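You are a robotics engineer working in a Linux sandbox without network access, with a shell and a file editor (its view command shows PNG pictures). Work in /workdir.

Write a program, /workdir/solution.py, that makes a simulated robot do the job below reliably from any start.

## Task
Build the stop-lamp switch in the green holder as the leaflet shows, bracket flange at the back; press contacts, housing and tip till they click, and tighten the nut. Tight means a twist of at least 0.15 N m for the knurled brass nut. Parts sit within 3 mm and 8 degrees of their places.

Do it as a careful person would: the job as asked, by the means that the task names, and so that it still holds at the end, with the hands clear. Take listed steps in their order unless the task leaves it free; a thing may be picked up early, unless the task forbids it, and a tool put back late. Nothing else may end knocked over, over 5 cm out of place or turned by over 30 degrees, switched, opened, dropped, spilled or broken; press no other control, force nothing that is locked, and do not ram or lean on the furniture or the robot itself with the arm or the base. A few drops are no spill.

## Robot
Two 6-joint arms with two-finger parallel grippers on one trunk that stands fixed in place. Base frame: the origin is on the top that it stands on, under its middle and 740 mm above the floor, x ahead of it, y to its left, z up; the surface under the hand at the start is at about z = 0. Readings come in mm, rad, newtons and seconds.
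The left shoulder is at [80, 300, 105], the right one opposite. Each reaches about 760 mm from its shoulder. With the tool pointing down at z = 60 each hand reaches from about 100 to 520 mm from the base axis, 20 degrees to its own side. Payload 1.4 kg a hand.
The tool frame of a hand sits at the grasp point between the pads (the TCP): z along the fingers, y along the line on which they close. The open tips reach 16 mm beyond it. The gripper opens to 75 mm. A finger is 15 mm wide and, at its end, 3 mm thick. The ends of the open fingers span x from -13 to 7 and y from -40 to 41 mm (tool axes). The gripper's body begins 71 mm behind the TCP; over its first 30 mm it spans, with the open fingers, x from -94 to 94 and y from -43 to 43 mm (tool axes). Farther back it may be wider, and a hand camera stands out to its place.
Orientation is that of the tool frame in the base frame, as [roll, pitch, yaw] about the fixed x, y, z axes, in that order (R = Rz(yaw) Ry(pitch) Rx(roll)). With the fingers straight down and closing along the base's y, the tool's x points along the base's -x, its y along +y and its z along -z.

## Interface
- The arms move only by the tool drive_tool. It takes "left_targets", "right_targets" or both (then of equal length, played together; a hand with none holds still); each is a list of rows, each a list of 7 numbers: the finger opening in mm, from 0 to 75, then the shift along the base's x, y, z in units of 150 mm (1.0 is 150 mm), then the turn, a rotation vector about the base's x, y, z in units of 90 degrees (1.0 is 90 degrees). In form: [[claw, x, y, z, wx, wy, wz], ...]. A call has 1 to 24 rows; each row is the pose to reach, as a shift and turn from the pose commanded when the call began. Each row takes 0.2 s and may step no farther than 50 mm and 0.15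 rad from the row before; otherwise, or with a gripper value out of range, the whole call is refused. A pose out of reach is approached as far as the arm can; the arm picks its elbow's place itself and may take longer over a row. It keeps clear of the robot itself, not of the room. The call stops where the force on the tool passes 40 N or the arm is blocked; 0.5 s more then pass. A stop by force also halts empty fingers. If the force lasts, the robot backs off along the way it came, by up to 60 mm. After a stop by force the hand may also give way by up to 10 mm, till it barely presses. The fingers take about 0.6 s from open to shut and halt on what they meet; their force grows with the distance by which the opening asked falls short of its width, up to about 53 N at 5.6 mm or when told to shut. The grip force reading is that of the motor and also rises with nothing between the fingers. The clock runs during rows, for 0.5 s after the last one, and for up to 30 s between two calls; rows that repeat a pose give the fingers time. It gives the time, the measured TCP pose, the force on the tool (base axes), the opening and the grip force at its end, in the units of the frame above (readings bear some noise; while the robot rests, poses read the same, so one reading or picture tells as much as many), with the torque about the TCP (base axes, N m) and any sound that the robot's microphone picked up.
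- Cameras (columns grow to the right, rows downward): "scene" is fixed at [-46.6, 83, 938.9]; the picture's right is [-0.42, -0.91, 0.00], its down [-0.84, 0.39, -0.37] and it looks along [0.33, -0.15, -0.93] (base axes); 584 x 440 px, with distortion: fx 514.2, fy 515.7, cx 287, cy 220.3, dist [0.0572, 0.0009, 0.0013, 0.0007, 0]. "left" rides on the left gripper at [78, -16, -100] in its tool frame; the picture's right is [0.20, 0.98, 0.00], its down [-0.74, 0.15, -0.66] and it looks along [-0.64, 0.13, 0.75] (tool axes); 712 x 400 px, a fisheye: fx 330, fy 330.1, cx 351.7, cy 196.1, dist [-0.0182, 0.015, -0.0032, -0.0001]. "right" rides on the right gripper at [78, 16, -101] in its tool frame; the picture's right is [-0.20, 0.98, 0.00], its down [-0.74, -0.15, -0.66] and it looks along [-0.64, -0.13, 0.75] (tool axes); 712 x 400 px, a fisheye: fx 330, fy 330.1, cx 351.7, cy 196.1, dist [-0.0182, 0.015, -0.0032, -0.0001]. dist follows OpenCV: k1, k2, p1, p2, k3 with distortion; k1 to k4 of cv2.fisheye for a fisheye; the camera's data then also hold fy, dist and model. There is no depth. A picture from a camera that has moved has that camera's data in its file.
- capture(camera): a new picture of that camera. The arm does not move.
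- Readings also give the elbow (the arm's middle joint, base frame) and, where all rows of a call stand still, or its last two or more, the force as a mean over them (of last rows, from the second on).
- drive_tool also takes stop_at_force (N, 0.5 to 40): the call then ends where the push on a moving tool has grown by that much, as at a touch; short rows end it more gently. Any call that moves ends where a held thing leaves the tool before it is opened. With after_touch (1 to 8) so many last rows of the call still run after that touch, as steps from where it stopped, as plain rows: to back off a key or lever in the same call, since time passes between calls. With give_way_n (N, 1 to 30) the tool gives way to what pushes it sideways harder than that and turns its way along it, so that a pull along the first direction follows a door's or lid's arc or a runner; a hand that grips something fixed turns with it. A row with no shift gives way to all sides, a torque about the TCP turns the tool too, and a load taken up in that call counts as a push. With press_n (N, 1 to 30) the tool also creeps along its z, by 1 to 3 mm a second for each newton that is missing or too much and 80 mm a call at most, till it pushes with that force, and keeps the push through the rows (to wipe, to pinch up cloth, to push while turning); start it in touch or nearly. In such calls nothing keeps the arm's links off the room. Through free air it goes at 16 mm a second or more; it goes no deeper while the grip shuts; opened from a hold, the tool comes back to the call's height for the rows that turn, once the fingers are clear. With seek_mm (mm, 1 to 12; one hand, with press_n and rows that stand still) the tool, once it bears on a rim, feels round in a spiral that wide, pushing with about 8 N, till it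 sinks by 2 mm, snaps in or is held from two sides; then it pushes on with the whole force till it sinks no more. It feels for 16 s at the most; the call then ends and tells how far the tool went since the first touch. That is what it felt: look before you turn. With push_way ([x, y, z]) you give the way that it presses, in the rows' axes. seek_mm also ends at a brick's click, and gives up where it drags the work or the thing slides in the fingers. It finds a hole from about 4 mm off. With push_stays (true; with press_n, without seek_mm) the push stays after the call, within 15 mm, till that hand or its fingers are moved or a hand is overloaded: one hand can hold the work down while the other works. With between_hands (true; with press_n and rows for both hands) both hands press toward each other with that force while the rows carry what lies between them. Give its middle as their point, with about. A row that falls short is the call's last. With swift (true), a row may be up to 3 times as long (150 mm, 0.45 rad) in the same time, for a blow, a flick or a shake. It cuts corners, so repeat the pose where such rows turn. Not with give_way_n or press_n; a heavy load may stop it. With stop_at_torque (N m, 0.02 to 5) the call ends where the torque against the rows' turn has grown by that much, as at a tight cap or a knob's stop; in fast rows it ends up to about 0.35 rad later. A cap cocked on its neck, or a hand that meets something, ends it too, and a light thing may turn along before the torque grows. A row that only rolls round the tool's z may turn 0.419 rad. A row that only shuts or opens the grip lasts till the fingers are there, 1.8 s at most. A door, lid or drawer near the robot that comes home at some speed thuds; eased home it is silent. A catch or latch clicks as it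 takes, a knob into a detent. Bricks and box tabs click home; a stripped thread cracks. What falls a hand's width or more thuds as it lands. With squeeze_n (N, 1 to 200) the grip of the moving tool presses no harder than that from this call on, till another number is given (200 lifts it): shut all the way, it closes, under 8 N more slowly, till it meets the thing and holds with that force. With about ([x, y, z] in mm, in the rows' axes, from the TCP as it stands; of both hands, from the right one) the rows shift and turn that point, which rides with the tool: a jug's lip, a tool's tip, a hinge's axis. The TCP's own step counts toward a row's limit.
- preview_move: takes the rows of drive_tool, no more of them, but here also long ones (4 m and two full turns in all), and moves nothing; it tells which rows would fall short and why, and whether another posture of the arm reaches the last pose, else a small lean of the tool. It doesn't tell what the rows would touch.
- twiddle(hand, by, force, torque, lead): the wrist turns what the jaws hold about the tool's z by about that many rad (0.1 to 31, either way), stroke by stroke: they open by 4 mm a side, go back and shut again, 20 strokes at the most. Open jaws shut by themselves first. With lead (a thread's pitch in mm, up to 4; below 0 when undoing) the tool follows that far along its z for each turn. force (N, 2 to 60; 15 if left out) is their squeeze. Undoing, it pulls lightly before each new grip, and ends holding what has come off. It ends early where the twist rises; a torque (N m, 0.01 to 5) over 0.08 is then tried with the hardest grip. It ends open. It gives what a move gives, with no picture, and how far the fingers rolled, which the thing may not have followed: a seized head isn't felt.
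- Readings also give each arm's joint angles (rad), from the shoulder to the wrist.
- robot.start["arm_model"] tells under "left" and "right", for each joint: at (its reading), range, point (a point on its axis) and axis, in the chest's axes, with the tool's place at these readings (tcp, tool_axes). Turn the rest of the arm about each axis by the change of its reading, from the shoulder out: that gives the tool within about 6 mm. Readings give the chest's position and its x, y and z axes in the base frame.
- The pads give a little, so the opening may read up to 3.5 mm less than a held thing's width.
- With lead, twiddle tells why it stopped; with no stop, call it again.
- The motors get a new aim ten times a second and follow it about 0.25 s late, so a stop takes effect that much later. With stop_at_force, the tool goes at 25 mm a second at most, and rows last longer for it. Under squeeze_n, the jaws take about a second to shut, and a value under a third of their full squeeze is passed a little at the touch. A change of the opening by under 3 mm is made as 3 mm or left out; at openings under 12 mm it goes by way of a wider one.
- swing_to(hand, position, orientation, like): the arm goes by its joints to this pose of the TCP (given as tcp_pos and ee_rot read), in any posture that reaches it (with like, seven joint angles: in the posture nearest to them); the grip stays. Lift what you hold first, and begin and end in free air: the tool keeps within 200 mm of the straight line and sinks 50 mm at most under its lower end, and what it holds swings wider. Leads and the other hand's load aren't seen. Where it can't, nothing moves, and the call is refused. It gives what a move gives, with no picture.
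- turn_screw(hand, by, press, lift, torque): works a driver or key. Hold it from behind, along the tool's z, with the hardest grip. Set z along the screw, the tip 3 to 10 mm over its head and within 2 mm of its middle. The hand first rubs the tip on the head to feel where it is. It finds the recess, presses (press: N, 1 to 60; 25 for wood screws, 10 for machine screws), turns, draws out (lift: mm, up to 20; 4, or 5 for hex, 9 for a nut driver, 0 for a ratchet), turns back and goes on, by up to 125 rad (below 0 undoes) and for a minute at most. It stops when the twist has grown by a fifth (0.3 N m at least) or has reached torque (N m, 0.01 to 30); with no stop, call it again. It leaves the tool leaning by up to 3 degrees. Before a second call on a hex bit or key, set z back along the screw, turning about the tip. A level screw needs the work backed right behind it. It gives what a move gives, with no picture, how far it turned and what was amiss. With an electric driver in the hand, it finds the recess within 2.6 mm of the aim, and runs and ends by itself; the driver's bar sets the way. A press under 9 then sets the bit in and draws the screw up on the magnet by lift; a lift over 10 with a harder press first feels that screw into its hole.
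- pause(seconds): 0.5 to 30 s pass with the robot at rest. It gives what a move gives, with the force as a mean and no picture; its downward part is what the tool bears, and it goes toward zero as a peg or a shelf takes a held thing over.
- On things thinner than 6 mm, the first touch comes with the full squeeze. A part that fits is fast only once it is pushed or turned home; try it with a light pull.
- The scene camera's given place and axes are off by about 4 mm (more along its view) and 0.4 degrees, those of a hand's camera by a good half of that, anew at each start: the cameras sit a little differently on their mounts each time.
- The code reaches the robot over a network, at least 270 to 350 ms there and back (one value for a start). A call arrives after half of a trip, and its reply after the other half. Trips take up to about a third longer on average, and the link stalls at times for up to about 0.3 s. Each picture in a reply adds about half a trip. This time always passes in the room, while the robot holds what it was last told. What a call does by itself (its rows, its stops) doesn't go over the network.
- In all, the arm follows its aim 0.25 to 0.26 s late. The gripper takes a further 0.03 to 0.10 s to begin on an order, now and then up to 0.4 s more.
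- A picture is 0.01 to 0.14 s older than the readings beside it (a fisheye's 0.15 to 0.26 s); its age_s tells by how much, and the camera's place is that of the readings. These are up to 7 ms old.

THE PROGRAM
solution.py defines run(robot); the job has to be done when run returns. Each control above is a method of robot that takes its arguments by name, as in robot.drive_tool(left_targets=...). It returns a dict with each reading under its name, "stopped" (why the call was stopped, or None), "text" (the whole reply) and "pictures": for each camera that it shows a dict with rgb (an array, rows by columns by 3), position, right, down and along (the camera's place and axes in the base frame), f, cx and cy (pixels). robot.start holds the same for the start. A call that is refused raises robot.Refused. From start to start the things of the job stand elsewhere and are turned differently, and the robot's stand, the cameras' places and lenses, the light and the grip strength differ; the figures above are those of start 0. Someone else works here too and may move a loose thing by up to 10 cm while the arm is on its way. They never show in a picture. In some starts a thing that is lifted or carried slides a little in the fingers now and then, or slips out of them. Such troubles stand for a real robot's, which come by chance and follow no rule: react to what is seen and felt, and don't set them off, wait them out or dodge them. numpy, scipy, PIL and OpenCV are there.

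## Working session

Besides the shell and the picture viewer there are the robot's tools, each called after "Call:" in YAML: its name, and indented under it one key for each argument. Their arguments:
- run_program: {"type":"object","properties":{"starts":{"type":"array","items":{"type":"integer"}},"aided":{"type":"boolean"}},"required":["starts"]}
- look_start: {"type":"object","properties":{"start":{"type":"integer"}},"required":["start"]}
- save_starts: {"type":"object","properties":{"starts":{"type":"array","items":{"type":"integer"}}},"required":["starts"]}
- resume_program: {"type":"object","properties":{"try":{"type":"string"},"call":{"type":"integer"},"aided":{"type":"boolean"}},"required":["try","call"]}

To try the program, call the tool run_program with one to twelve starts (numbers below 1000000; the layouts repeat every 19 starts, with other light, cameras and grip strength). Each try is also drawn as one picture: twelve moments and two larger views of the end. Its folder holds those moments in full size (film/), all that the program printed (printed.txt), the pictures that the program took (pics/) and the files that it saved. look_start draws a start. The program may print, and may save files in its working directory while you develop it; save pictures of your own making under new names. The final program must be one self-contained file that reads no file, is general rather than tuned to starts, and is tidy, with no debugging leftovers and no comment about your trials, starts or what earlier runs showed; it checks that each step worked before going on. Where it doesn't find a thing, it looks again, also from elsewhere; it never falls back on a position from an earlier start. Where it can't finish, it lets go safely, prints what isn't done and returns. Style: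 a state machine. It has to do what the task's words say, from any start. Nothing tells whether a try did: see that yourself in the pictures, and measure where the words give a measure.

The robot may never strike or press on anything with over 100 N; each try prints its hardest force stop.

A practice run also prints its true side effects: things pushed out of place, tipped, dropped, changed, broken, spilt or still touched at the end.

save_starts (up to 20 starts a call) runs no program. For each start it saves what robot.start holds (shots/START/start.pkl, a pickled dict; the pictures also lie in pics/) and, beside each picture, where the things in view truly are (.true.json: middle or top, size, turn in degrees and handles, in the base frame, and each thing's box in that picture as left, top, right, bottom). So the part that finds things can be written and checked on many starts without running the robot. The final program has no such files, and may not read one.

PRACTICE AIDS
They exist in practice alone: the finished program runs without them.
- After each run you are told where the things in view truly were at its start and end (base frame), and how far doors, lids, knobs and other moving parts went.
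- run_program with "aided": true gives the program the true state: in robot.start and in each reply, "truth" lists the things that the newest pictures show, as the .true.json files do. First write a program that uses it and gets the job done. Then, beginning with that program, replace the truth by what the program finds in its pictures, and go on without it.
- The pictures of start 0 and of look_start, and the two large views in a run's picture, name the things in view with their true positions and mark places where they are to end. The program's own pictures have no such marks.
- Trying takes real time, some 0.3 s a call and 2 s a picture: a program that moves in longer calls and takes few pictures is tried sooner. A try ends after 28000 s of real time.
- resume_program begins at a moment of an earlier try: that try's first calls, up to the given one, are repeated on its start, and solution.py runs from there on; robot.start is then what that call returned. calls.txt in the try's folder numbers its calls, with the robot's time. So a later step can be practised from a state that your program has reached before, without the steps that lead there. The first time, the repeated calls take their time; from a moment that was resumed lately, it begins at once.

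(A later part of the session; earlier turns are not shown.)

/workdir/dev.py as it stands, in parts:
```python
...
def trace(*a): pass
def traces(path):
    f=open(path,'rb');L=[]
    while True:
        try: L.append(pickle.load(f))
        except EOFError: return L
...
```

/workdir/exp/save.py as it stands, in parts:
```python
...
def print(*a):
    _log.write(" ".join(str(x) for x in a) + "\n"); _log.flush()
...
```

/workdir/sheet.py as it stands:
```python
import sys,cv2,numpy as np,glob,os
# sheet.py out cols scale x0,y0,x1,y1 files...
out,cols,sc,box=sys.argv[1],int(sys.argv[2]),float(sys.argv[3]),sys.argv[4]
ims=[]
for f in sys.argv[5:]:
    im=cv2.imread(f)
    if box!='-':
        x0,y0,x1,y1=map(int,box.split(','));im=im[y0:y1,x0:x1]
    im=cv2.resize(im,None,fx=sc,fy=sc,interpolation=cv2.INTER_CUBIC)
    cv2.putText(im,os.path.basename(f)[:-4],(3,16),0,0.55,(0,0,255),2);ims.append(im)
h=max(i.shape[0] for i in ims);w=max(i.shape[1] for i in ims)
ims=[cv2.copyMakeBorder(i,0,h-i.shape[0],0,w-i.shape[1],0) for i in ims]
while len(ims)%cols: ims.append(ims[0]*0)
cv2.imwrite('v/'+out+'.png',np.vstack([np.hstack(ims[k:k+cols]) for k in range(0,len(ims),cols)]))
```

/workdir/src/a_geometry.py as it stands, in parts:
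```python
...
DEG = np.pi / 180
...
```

Call:
run_program:
  starts: [26,27,28,29,30,31]

```text
start 26: the program ran to its end; ended at 311 s after 162 calls; force stops 11, the hardest at 42 N; side effects: none; picture: runs/024_start26/film.png
truly, at the start (base frame, mm): white terminal base middle [137.0, 34.0, 14.0], turned 5.0 degrees; steel spring middle [370.0, -63.0, 7.0], turned -131.0 degrees; yellow slider middle [363.0, 79.0, 8.0], turned 59.0 degrees; black plunger middle [247.0, 180.0, 20.0], turned -62.0 degrees; pedal bracket middle [165.0, -180.0, 2.0], turned 136.0 degrees; steel washer middle [264.0, -210.0, 6.0], turned -87.0 degrees; brass contact middle [263.0, 97.0, 20.0], turned -90.0 degrees; brass contact middle [263.0, 59.0, 20.0], turned -90.0 degrees; blue switch housing middle [246.0, -88.0, 26.0], turned 48.0 degrees; knurled brass nut middle [332.0, -282.0, 5.0], turned -93.0 degrees; red rubber tip middle [340.0, 12.0, 6.0], turned 91.0 degrees; fifth switch plunger middle [405.0, 286.0, 31.0], slid to 0.0 (shut 0.0, open 8.0); white door switch middle [402.0, 287.0, 8.0], turned -20.0 degrees; sixth switch plunger middle [406.0, 225.0, 31.0], slid to 0.0 (shut 0.0, open 8.0); third switch plunger middle [325.0, 286.0, 31.0], slid to 0.0 (shut 0.0, open 8.0); white door switch middle [402.0, 224.0, 8.0], turned 7.0 degrees
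truly, at the end (base frame, mm): white terminal base middle [318.0, -80.0, 25.0], turned -90.0 degrees; steel spring middle [370.0, -63.0, 7.0], turned -131.0 degrees; yellow slider middle [363.0, 79.0, 8.0], turned 59.0 degrees; pedal bracket middle [165.0, -180.0, 2.0], turned 136.0 degrees; steel washer middle [264.0, -210.0, 6.0], turned -87.0 degrees; brass contact middle [263.0, 97.0, 20.0], turned -90.0 degrees; brass contact middle [270.0, 58.0, 29.0], turned -92.0 degrees; blue switch housing middle [246.0, -88.0, 26.0], turned 48.0 degrees; knurled brass nut middle [332.0, -282.0, 5.0], turned -93.0 degrees; red rubber tip middle [340.0, 12.0, 6.0], turned 91.0 degrees; white door switch middle [242.0, 289.0, 8.0], turned 13.0 degrees; third switch plunger middle [325.0, 286.0, 31.0], slid to 0.0 (shut 0.0, open 8.0); white door switch middle [322.0, 287.0, 8.0], turned -20.0 degrees; fifth switch plunger middle [405.0, 286.0, 31.0], slid to 0.0 (shut 0.0, open 8.0); white door switch middle [402.0, 287.0, 8.0], turned -20.0 degrees; sixth switch plunger middle [406.0, 225.0, 31.0], slid to 0.0 (shut 0.0, open 8.0)
truly, parts that move: fifth switch plunger slides from 0 (shut) to 8 (open) mm: 0 at the start, 0 to 0 on the way, 0 at the end; sixth switch plunger slides from 0 (shut) to 8 (open) mm: 0 at the start, 0 to 0 on the way, 0 at the end; third switch plunger slides from 0 (shut) to 8 (open) mm: 0 at the start, 0 to 0 on the way, 0 at the end; first switch plunger slides from 0 (shut) to 8 (open) mm: 0 at the start, 0 to 0 on the way, 0 at the end; second switch plunger slides from 0 (shut) to 8 (open) mm: 0 at the start, 0 to 0 on the way, 0 at the end; fourth switch plunger slides from 0 (shut) to 8 (open) mm: 0 at the start, 0 to 0 on the way, 0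 at the end
right contact: stopped in row 8 (right hand): the force on the tool passed its limit at 40 N (the readings are from after the stop); the commanded pose is now the measured one
right contact: stopped in row 7 (right hand): the force on the tool passed its limit at 40 N (the readings are from after the stop); the commanded pose is now the measured one
right contact: stopped in row 7 (right hand): the force on the tool passed its limit at 40 N (the readings are from after the stop); the commanded pose is now the measured one
right contact: stopped in row 5 (right hand): the force on the tool passed its limit at 40 N (the readings are from after the stop); the commanded pose is now the measured one
right contact: stopped in row 7 (right hand): the force on the tool passed its limit at 40 N (the readings are from after the stop); the commanded pose is now the measured one
right contact: stopped in row 8 (right hand): the force on the tool passed its limit at 40 N (the readings are from after the stop); the commanded pose is now the measured one
right contact: stopped in row 7 (right hand): the force on the tool passed its limit at 40 N (the readings are from after the stop); the commanded pose is now the measured one
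right contact: stopped in row 7 (right hand): the force on the tool passed its limit at 40 N (the readings are from after the stop); the commanded pose is now the measured one
right contact: stopped in row 5 (right hand): the force on the tool passed its limit at 41 N (the readings are from after the stop); the commanded pose is now the measured one
right contact: stopped in row 7 (right hand): the force on the tool passed its limit at 41 N (the readings are from after the stop); the commanded pose is now the measured one
right contact: stopped in row 4 (right hand): the force on the tool passed its limit at 42 N (the readings are from after the stop); the commanded pose is now the measured one
right contact: stopped in row 6 (right hand): the held thing left the tool; the commanded pose is now the measured one
Not done: right contact, left contact, spring, slider, plunger, housing, bracket, washer, nut, tip

start 27: the program ran to its end; ended at 1541 s after 913 calls; force stops 0; side effects: none; picture: runs/024_start27/film.png
truly, at the start (base frame, mm): white terminal base middle [381.0, -145.0, 14.0], turned 73.0 degrees; steel spring middle [161.0, 40.0, 7.0], turned 28.0 degrees; yellow slider middle [238.0, -59.0, 8.0], turned 90.0 degrees; black plunger middle [277.0, -165.0, 25.0], turned 65.0 degrees; pedal bracket middle [128.0, -170.0, 2.0], turned -97.0 degrees; steel washer middle [263.0, -246.0, 18.0], turned -91.0 degrees; brass contact middle [263.0, 97.0, 20.0], turned -90.0 degrees; blue switch housing middle [313.0, -315.0, 26.0], turned 113.0 degrees; knurled brass nut middle [164.0, -72.0, 5.0], turned -149.0 degrees; red rubber tip middle [330.0, -257.0, 6.0], turned 143.0 degrees; fifth switch plunger middle [405.0, 286.0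, 31.0], slid to 0.0 (shut 0.0, open 8.0); white door switch middle [402.0, 287.0, 8.0], turned -20.0 degrees; sixth switch plunger middle [406.0, 225.0, 31.0], slid to 0.0 (shut 0.0, open 8.0); third switch plunger middle [325.0, 286.0, 31.0], slid to 0.0 (shut 0.0, open 8.0); white door switch middle [402.0, 224.0, 8.0], turned 7.0 degrees; white door switch middle [322.0, 287.0, 8.0], turned -20.0 degrees
truly, at the end (base frame, mm): white terminal base middle [318.0, -80.0, 25.0], turned 89.0 degrees; black plunger middle [319.0, -81.0, 69.0], turned -48.0 degrees; pedal bracket middle [321.0, -80.0, 51.0], turned -91.0 degrees; steel washer middle [319.0, -80.0, 63.0], turned -100.0 degrees; blue switch housing middle [318.0, -80.0, 51.0], turned 90.0 degrees; knurled brass nut middle [318.0, -80.0, 69.0], turned 37.0 degrees; red rubber tip middle [318.0, -81.0, 88.0], turned -105.0 degrees; first switch plunger middle [246.0, 289.0, 31.0], slid to 0.0 (shut 0.0, open 8.0); white door switch middle [242.0, 289.0, 8.0], turned 13.0 degrees; third switch plunger middle [325.0, 286.0, 31.0], slid to 0.0 (shut 0.0, open 8.0); white door switch middle [322.0, 287.0, 8.0], turned -20.0 degrees; second switch plunger middle [246.0, 224.0, 31.0], slid to 0.0 (shut 0.0, open 8.0); white door switch middle [242.0, 224.0, 8.0], turned 1.0 degrees; fourth switch plunger middle [326.0, 224.0, 31.0], slid to 0.0 (shut 0.0, open 8.0); white door switch middle [322.0, 224.0, 8.0], turned -4.0 degrees; fifth switch plunger middle [405.0, 286.0, 31.0], slid to 0.0 (shut 0.0, open 8.0)
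truly, parts that move: fifth switch plunger slides from 0 (shut) to 8 (open) mm: 0 at the start, 0 to 0 on the way, 0 at the end; sixth switch plunger slides from 0 (shut) to 8 (open) mm: 0 at the start, 0 to 0 on the way, 0 at the end; third switch plunger slides from 0 (shut) to 8 (open) mm: 0 at the start, 0 to 0 on the way, 0 at the end; first switch plunger slides from 0 (shut) to 8 (open) mm: 0 at the start, 0 to 0 on the way, 0 at the end; second switch plunger slides from 0 (shut) to 8 (open) mm: 0 at the start, 0 to 0 on the way, 0 at the end; fourth switch plunger slides from 0 (shut) to 8 (open) mm: 0 at the start, 0 to 0 on the way, 0 at the end
nut: tightened with 0.21 N m
tip: it jams at the entry
tip: it jams at the entry
tip: it jams at the entry
The switch is built.

start 28: the program ran to its end; ended at 2524 s after 1203 calls; force stops 0; side effects: none; picture: runs/024_start28/film.png
truly, at the start (base frame, mm): white terminal base middle [243.0, 171.0, 14.0], turned 35.0 degrees; steel spring middle [325.0, 124.0, 7.0], turned 8.0 degrees; yellow slider middle [177.0, 44.0, 8.0], turned -138.0 degrees; black plunger middle [331.0, -12.0, 20.0], turned -156.0 degrees; pedal bracket middle [285.0, -192.0, 17.0], turned -47.0 degrees; steel washer middle [263.0, -247.0, 18.0], turned -90.0 degrees; brass contact middle [263.0, 97.0, 20.0], turned -90.0 degrees; blue switch housing middle [159.0, -251.0, 26.0], turned -142.0 degrees; knurled brass nut middle [416.0, -218.0, 5.0], turned 135.0 degrees; red rubber tip middle [346.0, 70.0, 6.0], turned -24.0 degrees; fifth switch plunger middle [405.0, 286.0, 31.0], slid to 0.0 (shut 0.0, open 8.0); white door switch middle [402.0, 287.0, 8.0], turned -20.0 degrees; sixth switch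 plunger middle [406.0, 225.0, 31.0], slid to 0.0 (shut 0.0, open 8.0); third switch plunger middle [325.0, 286.0, 31.0], slid to 0.0 (shut 0.0, open 8.0); white door switch middle [402.0, 224.0, 8.0], turned 7.0 degrees; white door switch middle [322.0, 287.0, 8.0], turned -20.0 degrees
truly, at the end (base frame, mm): white terminal base middle [318.0, -80.0, 25.0], turned 90.0 degrees; black plunger middle [319.0, -79.0, 69.0], turned 65.0 degrees; pedal bracket middle [285.0, -192.0, 17.0], turned -47.0 degrees; steel washer middle [263.0, -247.0, 18.0], turned -90.0 degrees; blue switch housing middle [318.0, -80.0, 51.0], turned 90.0 degrees; knurled brass nut middle [416.0, -218.0, 5.0], turned 135.0 degrees; red rubber tip middle [346.0, 70.0, 6.0], turned -24.0 degrees; first switch plunger middle [246.0, 289.0, 31.0], slid to 0.0 (shut 0.0, open 8.0); white door switch middle [242.0, 289.0, 8.0], turned 13.0 degrees; third switch plunger middle [325.0, 286.0, 31.0], slid to 0.0 (shut 0.0, open 8.0); white door switch middle [322.0, 287.0, 8.0], turned -20.0 degrees; second switch plunger middle [246.0, 224.0, 31.0], slid to 0.0 (shut 0.0, open 8.0); white door switch middle [242.0, 224.0, 8.0], turned 1.0 degrees; white door switch middle [322.0, 224.0, 8.0], turned -4.0 degrees; white door switch middle [402.0, 287.0, 8.0], turned -20.0 degrees; white door switch middle [402.0, 224.0, 8.0], turned 7.0 degrees
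truly, parts that move: fifth switch plunger slides from 0 (shut) to 8 (open) mm: 0 at the start, 0 to 0 on the way, 0 at the end; sixth switch plunger slides from 0 (shut) to 8 (open) mm: 0 at the start, 0 to 0 on the way, 0 at the end; third switch plunger slides from 0 (shut) to 8 (open) mm: 0 at the start, 0 to 0 on the way, 0 at the end; first switch plunger slides from 0 (shut) to 8 (open) mm: 0 at the start, 0 to 0 on the way, 0 at the end; second switch plunger slides from 0 (shut) to 8 (open) mm: 0 at the start, 0 to 0 on the way, 0 at the end; fourth switch plunger slides from 0 (shut) to 8 (open) mm: 0 at the start, 0 to 0 on the way, 0 at the end
base: the fingers didn't close on it as planned
right contact: the fingers can't get down beside it
spring: the way there is blocked
spring: no grip fits
spring: no grip fits
spring: no grip fits
housing: the fingers can't get down beside it
housing: the fingers can't get down beside it
housing: the fingers can't get down beside it
housing: the fingers can't get down beside it
housing: the fingers can't get down beside it
housing: the fingers can't get down beside it
bracket: no grip fits
bracket: no grip fits
bracket: no grip fits
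bracket: no grip fits
bracket: no grip fits
bracket: no grip fits
bracket: no grip fits
bracket: it is nowhere to be seen
Not done: bracket, washer, nut, tip

start 29: the program ran to its end; ended at 1372 s after 833 calls; force stops 0; side effects: none; picture: runs/024_start29/film.png
truly, at the start (base frame, mm): white terminal base middle [137.0, -133.0, 14.0], turned -171.0 degrees; yellow slider middle [149.0, 71.0, 8.0], turned 91.0 degrees; black plunger middle [405.0, -180.0, 20.0], turned -51.0 degrees; pedal bracket middle [319.0, -175.0, 2.0], turned -159.0 degrees; steel washer middle [263.0, -247.0, 18.0], turned -90.0 degrees; blue switch housing middle [170.0, -219.0, 26.0], turned 40.0 degrees; knurled brass nut middle [228.0, -126.0, 5.0], turned 160.0 degrees; red rubber tip middle [334.0, -249.0, 6.0], turned -4.0 degrees; fifth switch plunger middle [405.0, 286.0, 31.0], slid to 0.0 (shut 0.0, open 8.0); white door switch middle [402.0, 287.0, 8.0], turned -20.0 degrees; sixth switch plunger middle [406.0, 225.0, 31.0], slid to 0.0 (shut 0.0, open 8.0); third switch plunger middle [325.0, 286.0, 31.0], slid to 0.0 (shut 0.0, open 8.0); white door switch middle [402.0, 224.0, 8.0], turned 7.0 degrees; white door switch middle [322.0, 287.0, 8.0], turned -20.0 degrees; fourth switch plunger middle [326.0, 224.0, 31.0], slid to 0.0 (shut 0.0, open 8.0); white door switch middle [322.0, 224.0, 8.0], turned -4.0 degrees
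truly, at the end (base frame, mm): white terminal base middle [318.0, -80.0, 25.0], turned 88.0 degrees; black plunger middle [318.0, -80.0, 69.0], turned -111.0 degrees; pedal bracket middle [319.0, -80.0, 51.0], turned -95.0 degrees; steel washer middle [318.0, -80.0, 63.0], turned 166.0 degrees; blue switch housing middle [318.0, -80.0, 51.0], turned 88.0 degrees; knurled brass nut middle [318.0, -80.0, 69.0], turned -91.0 degrees; red rubber tip middle [318.0, -80.0, 88.0], turned 54.0 degrees; white door switch middle [242.0, 289.0, 8.0], turned 13.0 degrees; white door switch middle [322.0, 287.0, 8.0], turned -20.0 degrees; white door switch middle [242.0, 224.0, 8.0], turned 1.0 degrees; white door switch middle [322.0, 224.0, 8.0], turned -4.0 degrees; white door switch middle [402.0, 287.0, 8.0], turned -20.0 degrees; white door switch middle [402.0, 224.0, 8.0], turned 7.0 degrees; leaflet middle [557.0, 430.0, 133.0], turned -90.0 degrees; leaflet middle [568.0, -77.0, 133.0], turned -82.0 degrees
truly, parts that move: fifth switch plunger slides from 0 (shut) to 8 (open) mm: 0 at the start, 0 to 0 on the way, 0 at the end; sixth switch plunger slides from 0 (shut) to 8 (open) mm: 0 at the start, 0 to 0 on the way, 0 at the end; third switch plunger slides from 0 (shut) to 8 (open) mm: 0 at the start, 0 to 0 on the way, 0 at the end; fourth switch plunger slides from 0 (shut) to 8 (open) mm: 0 at the start, 0 to 0 on the way, 0 at the end; first switch plunger slides from 0 (shut) to 8 (open) mm: 0 at the start, 0 to 0 on the way, 0 at the end; second switch plunger slides from 0 (shut) to 8 (open) mm: 0 at the start, 0 to 0 on the way, 0 at the end
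nut: tightened with 0.21 N m
tip: it jams at the entry
tip: it jams at the entry
The switch is built.

start 30: the program ran to its end; ended at 1796 s after 1144 calls; force stops 0; side effects: none; picture: runs/024_start30/film.png
truly, at the start (base frame, mm): white terminal base middle [179.0, -35.0, 14.0], turned -57.0 degrees; steel spring middle [414.0, -33.0, 7.0], turned -129.0 degrees; yellow slider middle [177.0, 38.0, 8.0], turned 74.0 degrees; black plunger middle [376.0, 64.0, 20.0], turned -97.0 degrees; pedal bracket middle [118.0, -135.0, 2.0], turned -79.0 degrees; steel washer middle [263.0, -247.0, 18.0], turned -90.0 degrees; brass contact middle [263.0, 97.0, 20.0], turned -90.0 degrees; brass contact middle [263.0, 59.0, 20.0], turned -90.0 degrees; blue switch housing middle [346.0, -16.0, 26.0], turned 93.0 degrees; knurled brass nut middle [407.0, -72.0, 5.0], turned 40.0 degrees; red rubber tip middle [354.0, -215.0, 6.0], turned 30.0 degrees; fifth switch plunger middle [405.0, 286.0, 31.0], slid to 0.0 (shut 0.0, open 8.0); white door switch middle [402.0, 287.0, 8.0], turned -20.0 degrees; sixth switch plunger middle [406.0, 225.0, 31.0], slid to 0.0 (shut 0.0, open 8.0); third switch plunger middle [325.0, 286.0, 31.0], slid to 0.0 (shut 0.0, open 8.0); white door switch middle [402.0, 224.0, 8.0], turned 7.0 degrees
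truly, at the end (base frame, mm): white terminal base middle [318.0, -80.0, 25.0], turned -91.0 degrees; black plunger middle [318.0, -80.0, 69.0], turned -106.0 degrees; pedal bracket middle [320.0, -80.0, 51.0], turned -94.0 degrees; steel washer middle [318.0, -80.0, 63.0], turned -49.0 degrees; blue switch housing middle [318.0, -80.0, 51.0], turned 89.0 degrees; knurled brass nut middle [318.0, -80.0, 69.0], turned -129.0 degrees; red rubber tip middle [318.0, -80.0, 88.0], turned 47.0 degrees; first switch plunger middle [246.0, 289.0, 31.0], slid to 0.0 (shut 0.0, open 8.0); white door switch middle [242.0, 289.0, 8.0], turned 13.0 degrees; third switch plunger middle [325.0, 286.0, 31.0], slid to 0.0 (shut 0.0, open 8.0); white door switch middle [322.0, 287.0, 8.0], turned -20.0 degrees; second switch plunger middle [246.0, 224.0, 31.0], slid to 0.0 (shut 0.0, open 8.0); white door switch middle [242.0, 224.0, 8.0], turned 1.0 degrees; fourth switch plunger middle [326.0, 224.0, 31.0], slid to 0.0 (shut 0.0, open 8.0); white door switch middle [322.0, 224.0, 8.0], turned -4.0 degrees; fifth switch plunger middle [405.0, 286.0, 31.0], slid to 0.0 (shut 0.0, open 8.0)
truly, parts that move: fifth switch plunger slides from 0 (shut) to 8 (open) mm: 0 at the start, 0 to 0 on the way, 0 at the end; sixth switch plunger slides from 0 (shut) to 8 (open) mm: 0 at the start, 0 to 0 on the way, 0 at the end; third switch plunger slides from 0 (shut) to 8 (open) mm: 0 at the start, 0 to 0 on the way, 0 at the end; first switch plunger slides from 0 (shut) to 8 (open) mm: 0 at the start, 0 to 0 on the way, 0 at the end; second switch plunger slides from 0 (shut) to 8 (open) mm: 0 at the start, 0 to 0 on the way, 0 at the end; fourth switch plunger slides from 0 (shut) to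 8 (open) mm: 0 at the start, 0 to 0 on the way, 0 at the end
slider: it jams at the entry
nut: tightened with 0.20 N m
tip: stopped in row 7 (right hand): the held thing left the tool; the commanded pose is now the measured one
tip: it jams at the entry
tip: it jams at the entry
tip: it jams at the entry
The switch is built.

start 31: the program ran to its end; ended at 1596 s after 874 calls; force stops 2, the hardest at 51 N; side effects: sl tip is still touched; picture: runs/024_start31/film.png
truly, at the start (base frame, mm): white terminal base middle [412.0, -338.0, 14.0], turned -111.0 degrees; steel spring middle [354.0, -29.0, 7.0], turned 130.0 degrees; yellow slider middle [321.0, -331.0, 8.0], turned 30.0 degrees; black plunger middle [231.0, 70.0, 20.0], turned 156.0 degrees; pedal bracket middle [187.0, -355.0, 2.0], turned 166.0 degrees; steel washer middle [266.0, -323.0, 6.0], turned -100.0 degrees; blue switch housing middle [200.0, -88.0, 26.0], turned 157.0 degrees; knurled brass nut middle [368.0, -225.0, 5.0], turned 160.0 degrees; red rubber tip middle [324.0, -67.0, 6.0], turned -127.0 degrees; fifth switch plunger middle [405.0, 186.0, 31.0], slid to 0.0 (shut 0.0, open 8.0); white door switch middle [402.0, 187.0, 8.0], turned -20.0 degrees; leaflet middle [557.0, 330.0, 133.0], turned -90.0 degrees; third switch plunger middle [325.0, 186.0, 31.0], slid to 0.0 (shut 0.0, open 8.0); white door switch middle [322.0, 187.0, 8.0], turned -20.0 degrees; leaflet middle [560.0, -181.0, 133.0], turned -94.0 degrees; sixth switch plunger middle [406.0, 125.0, 31.0], slid to 0.0 (shut 0.0, open 8.0)
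truly, at the end (base frame, mm): white terminal base middle [318.0, -180.0, 25.0], turned 89.0 degrees; black plunger middle [318.0, -181.0, 69.0], turned 41.0 degrees; pedal bracket middle [320.0, -180.0, 51.0], turned -94.0 degrees; steel washer middle [318.0, -180.0, 63.0], turned 61.0 degrees; blue switch housing middle [318.0, -180.0, 51.0], turned 89.0 degrees; knurled brass nut middle [318.0, -180.0, 69.0], turned 43.0 degrees; red rubber tip middle [318.0, -178.0, 107.0], turned 161.0 degrees; fourth switch plunger middle [326.0, 124.0, 31.0], slid to 0.0 (shut 0.0, open 8.0); white door switch middle [322.0, 124.0, 8.0], turned -4.0 degrees; white door switch middle [242.0, 124.0, 8.0], turned 1.0 degrees; leaflet middle [560.0, -181.0, 133.0], turned -94.0 degrees; sixth switch plunger middle [406.0, 125.0, 31.0], slid to 0.0 (shut 0.0, open 8.0); white door switch middle [402.0, 124.0, 8.0], turned 7.0 degrees; third switch plunger middle [325.0, 186.0, 31.0], slid to 0.0 (shut 0.0, open 8.0); white door switch middle [322.0, 187.0, 8.0], turned -20.0 degrees; white door switch middle [242.0, 189.0, 8.0], turned 13.0 degrees
truly, parts that move: fifth switch plunger slides from 0 (shut) to 8 (open) mm: 0 at the start, 0 to 0 on the way, 0 at the end; third switch plunger slides from 0 (shut) to 8 (open) mm: 0 at the start, 0 to 0 on the way, 0 at the end; sixth switch plunger slides from 0 (shut) to 8 (open) mm: 0 at the start, 0 to 0 on the way, 0 at the end; first switch plunger slides from 0 (shut) to 8 (open) mm: 0 at the start, 0 to 0 on the way, 0 at the end; second switch plunger slides from 0 (shut) to 8 (open) mm: 0 at the start, 0 to 0 on the way, 0 at the end; fourth switch plunger slides from 0 (shut) to 8 (open) mm: 0 at the start, 0 to 0 on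 the way, 0 at the end
washer: stopped in row 3 (right hand): the force on the tool passed its limit at 50 N (the readings are from after the stop); the commanded pose is now the measured one
washer: stopped in row 4 (right hand): the force on the tool passed its limit at 51 N (the readings are from after the stop); the commanded pose is now the measured one
nut: tightened with 0.21 N m
tip: it jams at the entry
tip: it jams at the entry
tip: the way there is blocked
tip: the way there is blocked
tip: the way there is blocked
tip: the way there is blocked
tip: the way there is blocked
tip: the way there is blocked
tip: the way there is blocked
tip: the way there is blocked
tip: the way there is blocked
tip: the way there is blocked
tip: the way there is blocked
Not done: tip
```

```bash
cd /workdir; cat lg; W=230 ./lg 024 26 | sed -n '1,200p' | grep -v "EXTRA" | tail -62 | head -45; grep -h "mem=" runs/024_start*/log.txt | sed 's/.*mem=//' | sort -n | tail -1; grep -h "EXTRA" runs/024_start*/log.txt | sed 's/^\[[0-9]*\] //' | cut -c1-110 | sort | uniq -c | sort -rn | head
```

```text
#!/bin/bash
# lg RUN [start]: log of a run
cat /workdir/runs/$1_start${2:-*}/log.txt | cut -c1-${W:-330}
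[99] take 0.0 (-0.5 -0.4 -0.1 | -0.1 -0.1 0.2)
[100] shut 32.8 34 35.0
[102] weigh 1 0.81 0.62 227 (-0.2 -0.3 -0.7 | 0.7 0.5 0.1) 32.8
[102] carry {right <0.0 0.0 11.0 t0 y0> c0.2 lean0 cl90 w34 o39 d0.0 tip[ 0.8  0.  13. ]}
[105] weigh 2 0.69 0.74 449 (0.3 0.2 -0.5 | -0.4 0.0 0.0) 32.8
[106] moves 32:0.4,1.9,0.7
[106] == insert base t=213 cpu=48 mem=295
[109] moves 27:-0.2,0.9,-0.7
[109] weigh 2 0.76 0.7 445 (-0.1 0.0 0.1 | -0.0 -0.0 -0.1) 32.8
[122] moves 25:-0.3,-0.4,-0.7 24:-0.3,1.1,0.1 23:-0.1,-0.6,-0.9 22:0.5,-0.1,-0.2 21:0.7,-0.1,-0.6 20:0.5,-0.1,-0.7 19:0.6,-0.0,0.1 18:0.3,-0.3,-0.2 16:0.5,-0.2,1.2 15:0.5,-0.2,0.3 13:0.7,-0.7,-0.5 12:0.5,-0.4,0.4(3N) 10:0.7,-0.7,1
[122] sunk to (0.7 -0.7 1.0 | 0.0 -0.0 0.1)
[126] check base 0.8 0.97 429 (0.2 0.0 -0.1 | 0.0 -0.3 -0.0) <0.2 0.0 10.9 t0 y-0>
[126] == find rightcontact t=238 cpu=49 mem=295
[126] way 0.2 99 2 {right <-54.3 139.5 5.9 t0 y-180> c0.2 lean0 cl180 w10 o19 d0.0 tip[ 0.  -0.8 20. ]} {right <0.2 -9.0 15.1 t0 y180> c0.0 lean0 cl180 w10 o15 d0.0 tip[ 0.  -0.8 20. ]}
[129] sight 0.67 True (-0.5 -0.2 -0.0 | 0.0 0.0 0.0)
[130] take 13.0 (-0.0 -1.3 -0.0 | -0.3 -0.3 0.1)
[131] sight 0.81 True (-0.0 0.2 -0.0 | 0.0 0.0 -0.0)
[132] take 1.0 (-0.1 0.3 -0.1 | 0.2 -0.0 -0.4)
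[133] sight 0.74 True (-0.1 0.1 -0.0 | 0.0 0.0 -0.0)
[136] take 0.0 (0.3 -0.5 -0.2 | -0.1 -0.1 -0.2)
[137] shut 9.0 9.8 44.2
[138] STOPPED drive_tool stopped in row 8 (right hand): the force on the tool passed its limit at 40 N (the readings are from after the stop); the commanded pose is now the measured one
[138] TROUBLE take stopped in row 8 (right hand): the force on the tool passed its limit at 40 N (the readings are from after the stop); the commanded pose is now the measured one
[138] == recover rightcontact t=260 cpu=50 mem=295
[139] STOPPED drive_tool stopped in row 7 (right hand): the force on the tool passed its limit at 40 N (the readings are from after the stop); the commanded pose is now the measured one
[139] TROUBLE recover stopped in row 7 (right hand): the force on the tool passed its limit at 40 N (the readings are from after the stop); the commanded pose is now the measured one
[139] == recover rightcontact t=262 cpu=50 mem=295
[140] STOPPED drive_tool stopped in row 7 (right hand): the force on the tool passed its limit at 40 N (the readings are from after the stop); the commanded pose is now the measured one
[140] TROUBLE recover stopped in row 7 (right hand): the force on the tool passed its limit at 40 N (the readings are from after the stop); the commanded pose is now the measured one
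[140] == recover rightcontact t=264 cpu=50 mem=295
[141] carry {right <0.2 -9.0 15.1 t0 y180> c0.0 lean0 cl180 w10 o15 d0.0 tip[ 0.  -0.8 20. ]}
[142] STOPPED drive_tool stopped in row 5 (right hand): the force on the tool passed its limit at 40 N (the readings are from after the stop); the commanded pose is now the measured one
[142] TROUBLE align stopped in row 5 (right hand): the force on the tool passed its limit at 40 N (the readings are from after the stop); the commanded pose is now the measured one
[142] == recover rightcontact t=268 cpu=50 mem=295
[143] STOPPED drive_tool stopped in row 7 (right hand): the force on the tool passed its limit at 40 N (the readings are from after the stop); the commanded pose is now the measured one
[143] TROUBLE recover stopped in row 7 (right hand): the force on the tool passed its limit at 40 N (the readings are from after the stop); the commanded pose is now the measured one
[143] == recover rightcontact t=270 cpu=50 mem=295
[144] STOPPED drive_tool stopped in row 8 (right hand): the force on the tool passed its limit at 40 N (the readings are from after the stop); the commanded pose is now the measured one
[144] TROUBLE recover stopped in row 8 (right hand): the force on the tool passed its limit at 40 N (the readings are from after the stop); the commanded pose is now the measured one
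[144] == recover rightcontact t=272 cpu=50 mem=295
[145] STOPPED drive_tool stopped in row 7 (right hand): the force on the tool passed its limit at 40 N (the readings are from after the stop); the commanded pose is now the measured one
[145] TROUBLE recover stopped in row 7 (right hand): the force on the tool passed its limit at 40 N (the readings are from after the stop); the commanded pose is now the measured one
[145] == recover rightcontact t=274 cpu=50 mem=295
[146] STOPPED drive_tool stopped in row 7 (right hand): the force on the tool passed its limit at 40 N (the readings are from after the stop); the commanded pose is now the measured one
[146] TROUBLE recover stopped in row 7 (right hand): the force on the tool passed its limit at 40 N (the readings are from after the stop); the commanded pose is now the measured one
345
     43 EXTRA drive_tool {'right hand out of reach, approached as far as the arm can': "row 1 (row 1: the arm would me
     18 EXTRA drive_tool {'heard': 'snap'}
      6 EXTRA drive_tool {'right hand out of reach, approached as far as the arm can': "row 5 (row 5: the arm would me
      6 EXTRA drive_tool {'right hand out of reach, approached as far as the arm can': "row 2 (row 2: the arm would me
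      5 EXTRA drive_tool {'stopped in row 7 (right hand)': 'the force on the tool passed its limit at 40 N (the readin
      3 EXTRA drive_tool {'right hand out of reach, approached as far as the arm can': 'row 1 (row 1: joint 6 at its e
      2 EXTRA drive_tool {'the right upper arm leant on something, up to 18 N': ''}
      2 EXTRA drive_tool {'stopped in row 8 (right hand)': 'the force on the tool passed its limit at 40 N (the readin
      2 EXTRA drive_tool {'right hand out of reach, approached as far as the arm can': 'row 7 (row 7: joint 4 at its e
      1 EXTRA drive_tool {'stopped in row 7 (right hand)': 'the held thing left the tool; the commanded pose is now th
```

```bash
cd /workdir && for s in 26 27 28 29 30 31; do echo $s $(stat -c %y runs/024_start$s/ck/0000* | cut -c12-19) $(stat -c %y runs/024_start$s/log.txt | cut -c12-19) $(ls runs/024_start$s/pics | grep -c png) $(grep "cpu=" runs/024_start$s/log.txt | tail -1); done; cat > t4.py <<'EOF'
from dev import *
for t in traces('runs/024_start26/trace.pkl'):
    if 132<=t['call']<=150:
        r=t['reply']; print(t['call'],t['state'],len(t['batch']),r['right_tcp_pos'],np.round(np.array(r['right_ee_rot'])/DEG,1),r['right_contact_force'],r['right_wrist_torque'],r['right_opening'])
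EOF
python3 t4.py; ls runs/024_start26/snap | grep jpg | tail -5; python3 sheet.py a 2 1 - runs/024_start26/film/*1[01]* 2>&1 | tail -1; ls runs/024_start26/film
```

```text
26 15:21:04 15:28:41 57 [152] == finish rightcontact t=290 cpu=53 mem=295
27 15:21:03 16:05:01 220 [908] == finish end t=1525 cpu=112 mem=283
28 15:21:27 16:15:13 454 [1199] == finish bracket t=2490 cpu=464 mem=345
29 15:21:00 15:59:16 205 [828] == finish end t=1358 cpu=95 mem=281
30 15:21:03 16:19:44 251 [1139] == finish end t=1782 cpu=126 mem=284
31 15:21:25 16:03:37 212 [873] == finish tip t=1592 cpu=165 mem=276
132 take 4 [267.7, 51.6, 44.0] [178.4  -1.5 -90. ] [-0.4, -1.6, -1.3] [0.01, 0.06, -0.03] 17.9
134 take 2 [268.0, 53.4, 43.9] [178.8  -1.2 -90.1] [1.8, 3.0, 0.5] [0.02, 0.03, -0.01] 17.9
135 take 2 [267.7, 52.7, 42.4] [178.3  -1.  -90.7] [3.5, 5.6, 0.0] [-0.05, 0.0, 0.04] 17.9
136 take 2 [267.2, 52.8, 43.1] [178.4  -1.1 -90.2] [0.4, 1.4, -1.1] [0.07, 0.02, -0.05] 17.9
137 take 3 [268.1, 51.3, 44.3] [178.9  -1.3 -90.2] [-1.4, -3.4, 0.8] [0.06, -0.21, -0.01] 9.0
138 take 8 [268.9, 51.8, 46.4] [177.9  -2.3 -90. ] [2.9, 5.1, -1.1] [0.03, 0.04, 0.04] 8.4
139 recover 8 [269.4, 52.2, 47.1] [177.1  -3.2 -90.1] [2.7, 5.2, -1.4] [0.05, -0.01, 0.02] 8.4
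140 recover 8 [270.0, 52.0, 48.1] [175.9  -4.3 -90.4] [3.2, 4.4, 0.6] [0.06, 0.0, 0.05] 8.4
141 recover 5 [270.4, 52.4, 50.9] [175.2  -5.  -90.5] [-6.3, -16.3, -29.4] [0.05, 0.01, 0.0] 8.4
142 align 8 [276.8, 48.2, 49.8] [168.4   6.7 -93.2] [-5.2, -5.4, -9.8] [0.2, 0.04, 0.04] 8.4
143 recover 8 [276.2, 49.3, 50.3] [167.9   5.8 -93.1] [0.9, 1.3, -2.2] [0.08, -0.01, 0.02] 8.4
144 recover 8 [276.3, 49.3, 51.7] [167.3   4.7 -92.9] [3.3, 4.4, -1.0] [0.04, 0.0, -0.06] 8.4
145 recover 7 [276.1, 49.5, 52.3] [166.9   3.5 -92.5] [3.0, 4.6, -0.3] [0.09, -0.04, -0.03] 8.4
146 recover 7 [276.4, 49.7, 53.0] [166.4   2.2 -92.2] [3.1, 5.2, -0.6] [0.06, 0.0, -0.05] 8.4
147 recover 5 [276.8, 50.2, 55.6] [166.1   1.3 -92.1] [-9.8, -12.9, -29.5] [0.07, 0.05, -0.06] 8.4
148 align 8 [280.8, 46.7, 54.0] [163.7  11.  -93.5] [-6.4, -3.0, -9.9] [0.16, 0.07, -0.01] 8.4
149 recover 7 [279.6, 48.0, 55.2] [163.2   9.2 -93.1] [2.7, 4.0, -1.6] [0.01, -0.04, 0.04] 8.4
150 recover 6 [279.9, 47.7, 58.7] [163.3   8.5 -92.7] [-13.2, -9.9, -35.6] [0.02, 0.03, -0.08] 8.4
0109_base_insert.jpg
0126_base_check.jpg
0129_rightcontact_take.jpg
0131_rightcontact_take.jpg
0133_rightcontact_take.jpg
00_0s.png
01_13s.png
02_33s.png
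03_52s.png
04_74s.png
05_93s.png
06_112s.png
07_166s.png
08_197s.png
09_235s.png
10_278s.png
11_311s.png
```

```bash
cd /workdir && free -m | head -2; W=260 ./lg 024 29 | sed -n '/== find tip/,$p' | grep -v "sight\|take\|EXTRA drive_tool {'stopped" | head -70
```

```text
               total        used        free      shared  buff/cache   available
Mem:            3984         353        2919          13         951        3631
[659] == find tip t=1126 cpu=82 mem=281
[659] way 0.0 2374 2 {right <16.5 -168.1 0.0 t0 y120> c0.0 lean0 cl120 w13 o22 d0.0 tip[ 0.  -0.8  3. ]} {right <-1.2 -0.6 80.4 t0 y30> c0.0 lean0 cl30 w13 o18 d0.0 tip[ 0.  -0.8  3. ]}
[669] shut 12.1 13.2 30.9
[671] weigh 1 0.8 0.98 36 (0.1 0.0 0.3 | -0.1 -0.1 -0.0) 12.1
[671] carry {right <-1.2 -0.6 80.4 t0 y30> c0.0 lean0 cl30 w13 o18 d0.0 tip[ 0.  -0.8  3. ]}
[675] host plunger 0.18 56 (0.0 0.1 -0.0 | -0.2 -0.0 -0.0)
[675] weigh 2 0.75 0.99 79 (0.6 0.1 -1.0 | 0.2 -0.2 -0.0) 12.1
[676] moves 96:0.1,0.5,-1.6
[676] == insert tip t=1158 cpu=85 mem=281
[679] moves 91:0.3,0.3,-0.1
[679] host plunger 0.36 28 (0.2 0.2 0.0 | -0.2 0.2 -0.0)
[679] weigh 2 0.82 0.99 83 (0.4 -0.0 0.1 | -0.1 1.5 -0.0) 12.5
[686] moves 90:0.7,-1.0,-0.3 89:0.1,-0.2,-2.2 88:0.3,0.0,-1.2(3N) 87:1.2,0.8,0.2 86:1.4,0.7,1.1 85:1.2,0.4,1.4 84:1.2,0.3,2.3(3N)
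[686] stall 0 -1.1
[689] moves 91:0.8,-0.7,1.3
[689] host plunger 0.68 38 (0.2 0.1 0.0 | -0.2 0.3 -0.0)
[689] weigh 2 0.9 0.99 80 (0.4 0.1 -0.5 | -0.2 0.0 0.0) 12.5
[696] moves 90:-0.4,-1.4,-0.6 89:-0.3,-0.7,0.1 88:-0.1,0.0,-0.3 87:0.8,-0.5,-0.4(3N) 86:0.7,0.7,0.2 85:0.5,0.5,0.7(4N) 84:0.5,0.6,1.7(5N)
[696] stall 0 -1.7
[699] moves 91:-0.0,-0.3,0.9
[699] host plunger 0.71 37 (0.1 0.1 0.0 | -0.1 0.1 -0.0)
[699] weigh 2 0.85 1.0 82 (0.1 0.1 0.0 | -0.3 0.5 0.0) 12.5
[704] moves 90:-1.2,-0.8,0.7 89:0.2,0.4,-0.8 88:0.8,0.2,-0.7 87:0.8,0.3,1.0 86:0.4,0.7,1.5(4N)
[704] stall 0 0.3
[707] moves 91:-0.1,0.9,0.3
[707] host plunger 0.64 34 (-0.1 -0.1 0.0 | 0.1 -0.1 0.0)
[707] weigh 2 0.9 0.99 83 (-0.2 -0.0 0.3 | -0.2 -0.2 -0.0) 12.5
[714] moves 90:-0.2,-0.0,-0.9 89:-0.3,0.8,-0.3 88:0.3,-0.1,-0.5 87:-0.1,0.5,-0.9(5N) 86:-0.1,0.5,0.2(5N) 85:-0.2,0.6,0.6(8N) 84:0.2,0.5,1.6(8N)
[714] stall 0 -1.9
[717] moves 91:-0.4,-0.5,0.5
[717] host plunger 0.66 33 (0.0 0.1 0.0 | -0.1 0.0 -0.0)
[717] weigh 2 0.91 0.99 80 (0.1 0.1 -0.1 | -0.4 -0.2 0.0) 12.5
[723] moves 90:-0.3,-0.4,0.4 89:0.4,-0.1,-0.3 88:0.8,-0.5,0.6 87:0.8,-0.5,0.8 86:0.4,-0.1,1.2 85:0.2,0.2,1.8(4N)
[723] stall 0 -0.5
[723] TROUBLE insert it jams at the entry
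[723] == recover tip t=1211 cpu=87 mem=281
[724] carry {right <-1.2 -0.6 80.4 t0 y30> c0.0 lean0 cl30 w13 o18 d0.0 tip[ 0.  -0.8  3. ]}
[728] host plunger 0.42 56 (0.0 -0.0 0.0 | 0.1 -0.0 -0.0)
[728] weigh 2 0.8 1.0 82 (-0.2 0.0 -0.1 | -0.1 -0.9 0.0) 12.5
[729] moves 96:-0.6,0.4,-0.1
[729] == insert tip t=1219 cpu=88 mem=281
[732] moves 91:1.0,-1.5,-0.4
[732] host plunger 0.49 40 (-0.0 -0.0 0.0 | 0.0 -0.0 0.0)
[732] weigh 2 0.83 1.0 82 (0.1 0.0 0.2 | -0.3 1.1 -0.0) 12.5
[736] moves 90:-0.1,-0.6,0.0 89:-0.0,-0.3,-0.7 88:0.6,-0.3,0.7 87:0.5,0.6,1.8
[736] stall 0 1.6
[739] moves 91:-0.6,0.0,0.1
[739] host plunger 0.68 35 (0.1 0.1 0.0 | -0.1 0.2 -0.0)
[739] weigh 2 0.87 1.0 80 (0.2 0.1 -0.2 | -0.2 0.2 0.0) 12.5
[745] moves 90:-0.2,-0.0,-0.4 89:0.1,0.2,-1.8(5N) 88:0.8,0.0,0.8 87:-0.1,0.6,0.6 86:0.1,0.2,0.7(4N) 85:-0.4,1.3,0.9(6N)
[745] stall 0 -1.5
[748] moves 91:-0.1,0.3,0.6
[748] host plunger 0.75 34 (-0.1 -0.1 0.0 | 0.1 -0.1 0.0)
[748] weigh 2 0.88 1.0 79 (0.0 -0.0 -0.0 | 0.4 0.0 -0.0) 12.5
[754] moves 90:0.6,-0.8,-0.5 89:-0.4,0.4,1.0 88:0.1,0.4,1.3 87:0.7,0.2,1.2 86:1.5,-0.2,1.2(4N) 85:1.3,0.3,0.9(6N)
[754] stall 0 -1.5
[757] moves 91:-1.0,-0.6,-0.3
[757] host plunger 0.64 33 (0.1 0.0 0.0 | -0.0 0.1 -0.0)
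[757] weigh 2 0.84 0.99 81 (-0.1 0.0 0.0 | -0.4 -0.3 0.0) 12.5
[763] moves 90:-0.2,-0.1,0.5 89:-0.2,0.8,-0.6 88:0.2,0.5,0.1 87:0.4,0.1,-0.2(3N) 86:0.4,0.1,0.8(4N) 85:0.4,0.5,0.7(6N)
[763] stall 0 -1.7
[766] moves 91:0.3,-0.1,-0.4
[766] host plunger 0.61 28 (-0.1 -0.1 0.0 | 0.1 -0.1 0.0)
[766] weigh 2 0.87 0.99 83 (0.0 -0.1 -0.0 | 0.2 0.2 -0.0) 12.5
[771] moves 90:-0.7,-1.0,-0.6 89:0.6,0.4,-0.6 88:0.8,0.4,-0.3 87:0.9,0.0,0.9 86:0.7,0.1,1.6(4N)
[771] stall 0 0.2
[771] TROUBLE insert it jams at the entry
[771] == recover tip t=1267 cpu=89 mem=281
[772] way 5.1 18174 10 {right <-177.8 15.5 0.0 t0 y45> c5.1 lean2 cl45 w13 o18 d0.0 tip[-0.3 -0.9  1.9]} {right <-177.8 15.5 0.0 t0 y45> c0.0 lean0 cl45 w13 o22 d0.0 tip[ 0.  -0.8  3. ]} {right <-0.4 0.1 80.5 t0 y-180> c0.0 lean0 cl-180 w13 o18 d0.0 tip[ 0.  -
[772] carry {right <-177.8 15.5 0.0 t0 y45> c5.1 lean2 cl45 w13 o18 d0.0 tip[-0.3 -0.9  1.9]}
```

```bash
cd /workdir && for s in 29 27 30; do W=330 ./lg 024 $s | sed -n '/== find tip/,$p' | grep -v "sight\|take\|EXTRA drive_tool {'stopped\|host\|weigh" | tail -11; done; ./lg 024 27 | grep -h "stall" | tail -15 | tr '\n' ' '
```

```text
[808] moves 90:0.2,-1.0,-0.6 89:0.7,0.2,-0.1 88:0.6,0.8,-0.2 87:0.3,0.5,0.7 86:-0.2,0.1,0.3 85:-0.1,0.4,0.1 84:0.1,0.6,0.6 83:-0.2,0.3,1.2(4N)
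[808] stall 0 -3.3
[811] moves 91:-0.3,-0.8,-0.4
[820] moves 90:-0.4,-0.3,0.0 89:0.3,-0.6,-0.9 88:-0.4,0.7,0.1 87:-0.1,0.9,0.6 86:0.0,0.9,1.7 85:-0.4,1.0,1.4 84:0.9,0.7,0.3 83:1.1,0.9,1.6 83:0.9,0.1,1.2(4N)
[820] sunk to (0.9 0.1 3.3 | -0.1 0.1 -0.0)
[821] press 4 [1.9 1.9 9.2] (0.3 0.3 1.4 | 0.0 0.1 0.1)
[822] press 8 [ 0.  -0.1  8.6] (0.1 0.3 0.8 | 0.0 0.2 0.2)
[823] EXTRA drive_tool {'heard': 'snap'}
[823] press 12 [0.2 0.2 6. ] (0.0 0.6 -2.5 | 0.2 0.3 0.1)
[828] check tip 0.84 1.0 77 (0.7 -0.3 1.7 | 1.5 -0.2 0.0) <0.5 -0.2 82.1 t1 y0>
[828] == finish end t=1358 cpu=95 mem=281
[891] moves 93:0.6,0.3,0.6
[891] register left 4 0.71 468 (0.2 0.1 -0.2 | -0.0 -0.0 -0.1)
[900] moves 92:-1.1,-0.3,-0.5 90:0.1,-0.3,-1.2 89:0.1,-0.4,-0.3 88:-0.0,0.3,-0.5 87:0.2,-0.1,-0.0 86:0.3,-0.5,-0.3 85:0.3,-0.5,0.1(5N) 84:0.7,-1.4,0.4(7N) 82:0.6,-1.3,1.5(8N)
[900] sunk to (0.6 -1.3 2.4 | -0.7 -0.4 0.1)
[901] press 4 [ 0.9  2.4 11.1] (0.2 -0.7 1.3 | -0.6 -0.4 0.1)
[902] press 8 [-3.1 -1.3  9.3] (0.3 -0.9 0.1 | -0.6 -0.2 -0.0)
[903] EXTRA drive_tool {'heard': 'snap'}
[903] press 12 [-1.8 -2.6  7.8] (-0.6 0.2 -2.6 | -0.4 0.2 -0.1)
[908] register left 4 0.72 468 (0.1 -0.1 -0.1 | -0.0 0.0 -0.1)
[908] check tip 0.87 1.0 154 (0.2 -0.4 0.1 | -1.2 -1.3 -0.0) <0.6 -1.0 81.7 t2 y1>
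[908] == finish end t=1525 cpu=112 mem=283
[1119] moves 92:-0.0,-0.2,1.0 91:-0.3,-0.2,0.5 89:0.1,0.2,0.6 88:-0.7,-0.6,-0.9 87:-1.0,-0.2,-0.3(3N) 86:-1.1,-0.2,-0.1(4N) 85:-1.1,-0.2,0.9(4N) 84:-1.2,-0.3,1.1(6N)
[1119] stall 0 -3.4
[1122] moves 93:-0.2,0.4,0.4
[1131] moves 92:-0.6,-0.3,-0.3 91:-0.1,0.1,-0.1 89:0.3,0.1,-0.0 88:0.6,-0.1,-0.0 87:0.3,-0.2,0.4 86:-0.3,-0.7,0.3(3N) 85:-0.1,-0.5,0.7 84:0.2,-1.4,0.6(6N) 83:0.1,-0.9,1.1(9N)
[1131] sunk to (0.1 -0.9 2.2 | -0.3 -0.2 -0.2)
[1132] press 4 [ 1.8  2.5 10.7] (-0.1 -1.3 0.9 | -0.3 -0.2 -0.2)
[1133] press 8 [-2.4 -2.1  8.4] (-0.0 -0.5 0.8 | -0.3 -0.2 -0.1)
[1134] EXTRA drive_tool {'heard': 'snap'}
[1134] press 12 [1.7 1.6 9.7] (-0.0 -0.4 -2.3 | -0.4 0.0 -0.2)
[1139] check tip 0.84 1.0 77 (0.2 -0.0 -0.1 | -1.0 -1.4 -0.0) <0.4 -0.4 81.5 t2 y-0>
[1139] == finish end t=1782 cpu=126 mem=284
[704] stall 0 -2.5 [714] stall 0 -2.5 [724] stall 0 -1.7 [734] stall 0 -2.4 [742] stall 0 -0.0 [758] stall 0 -2.0 [768] stall 0 -2.7 [778] stall 0 -2.3 [787] stall 0 -0.7 [797] stall 0 -3.5 [840] stall 0 -2.8 [851] stall 0 -3.8 [862] stall 0 -3.0 [872] stall 0 -2.6 [883] stall 0 -3.1 
```

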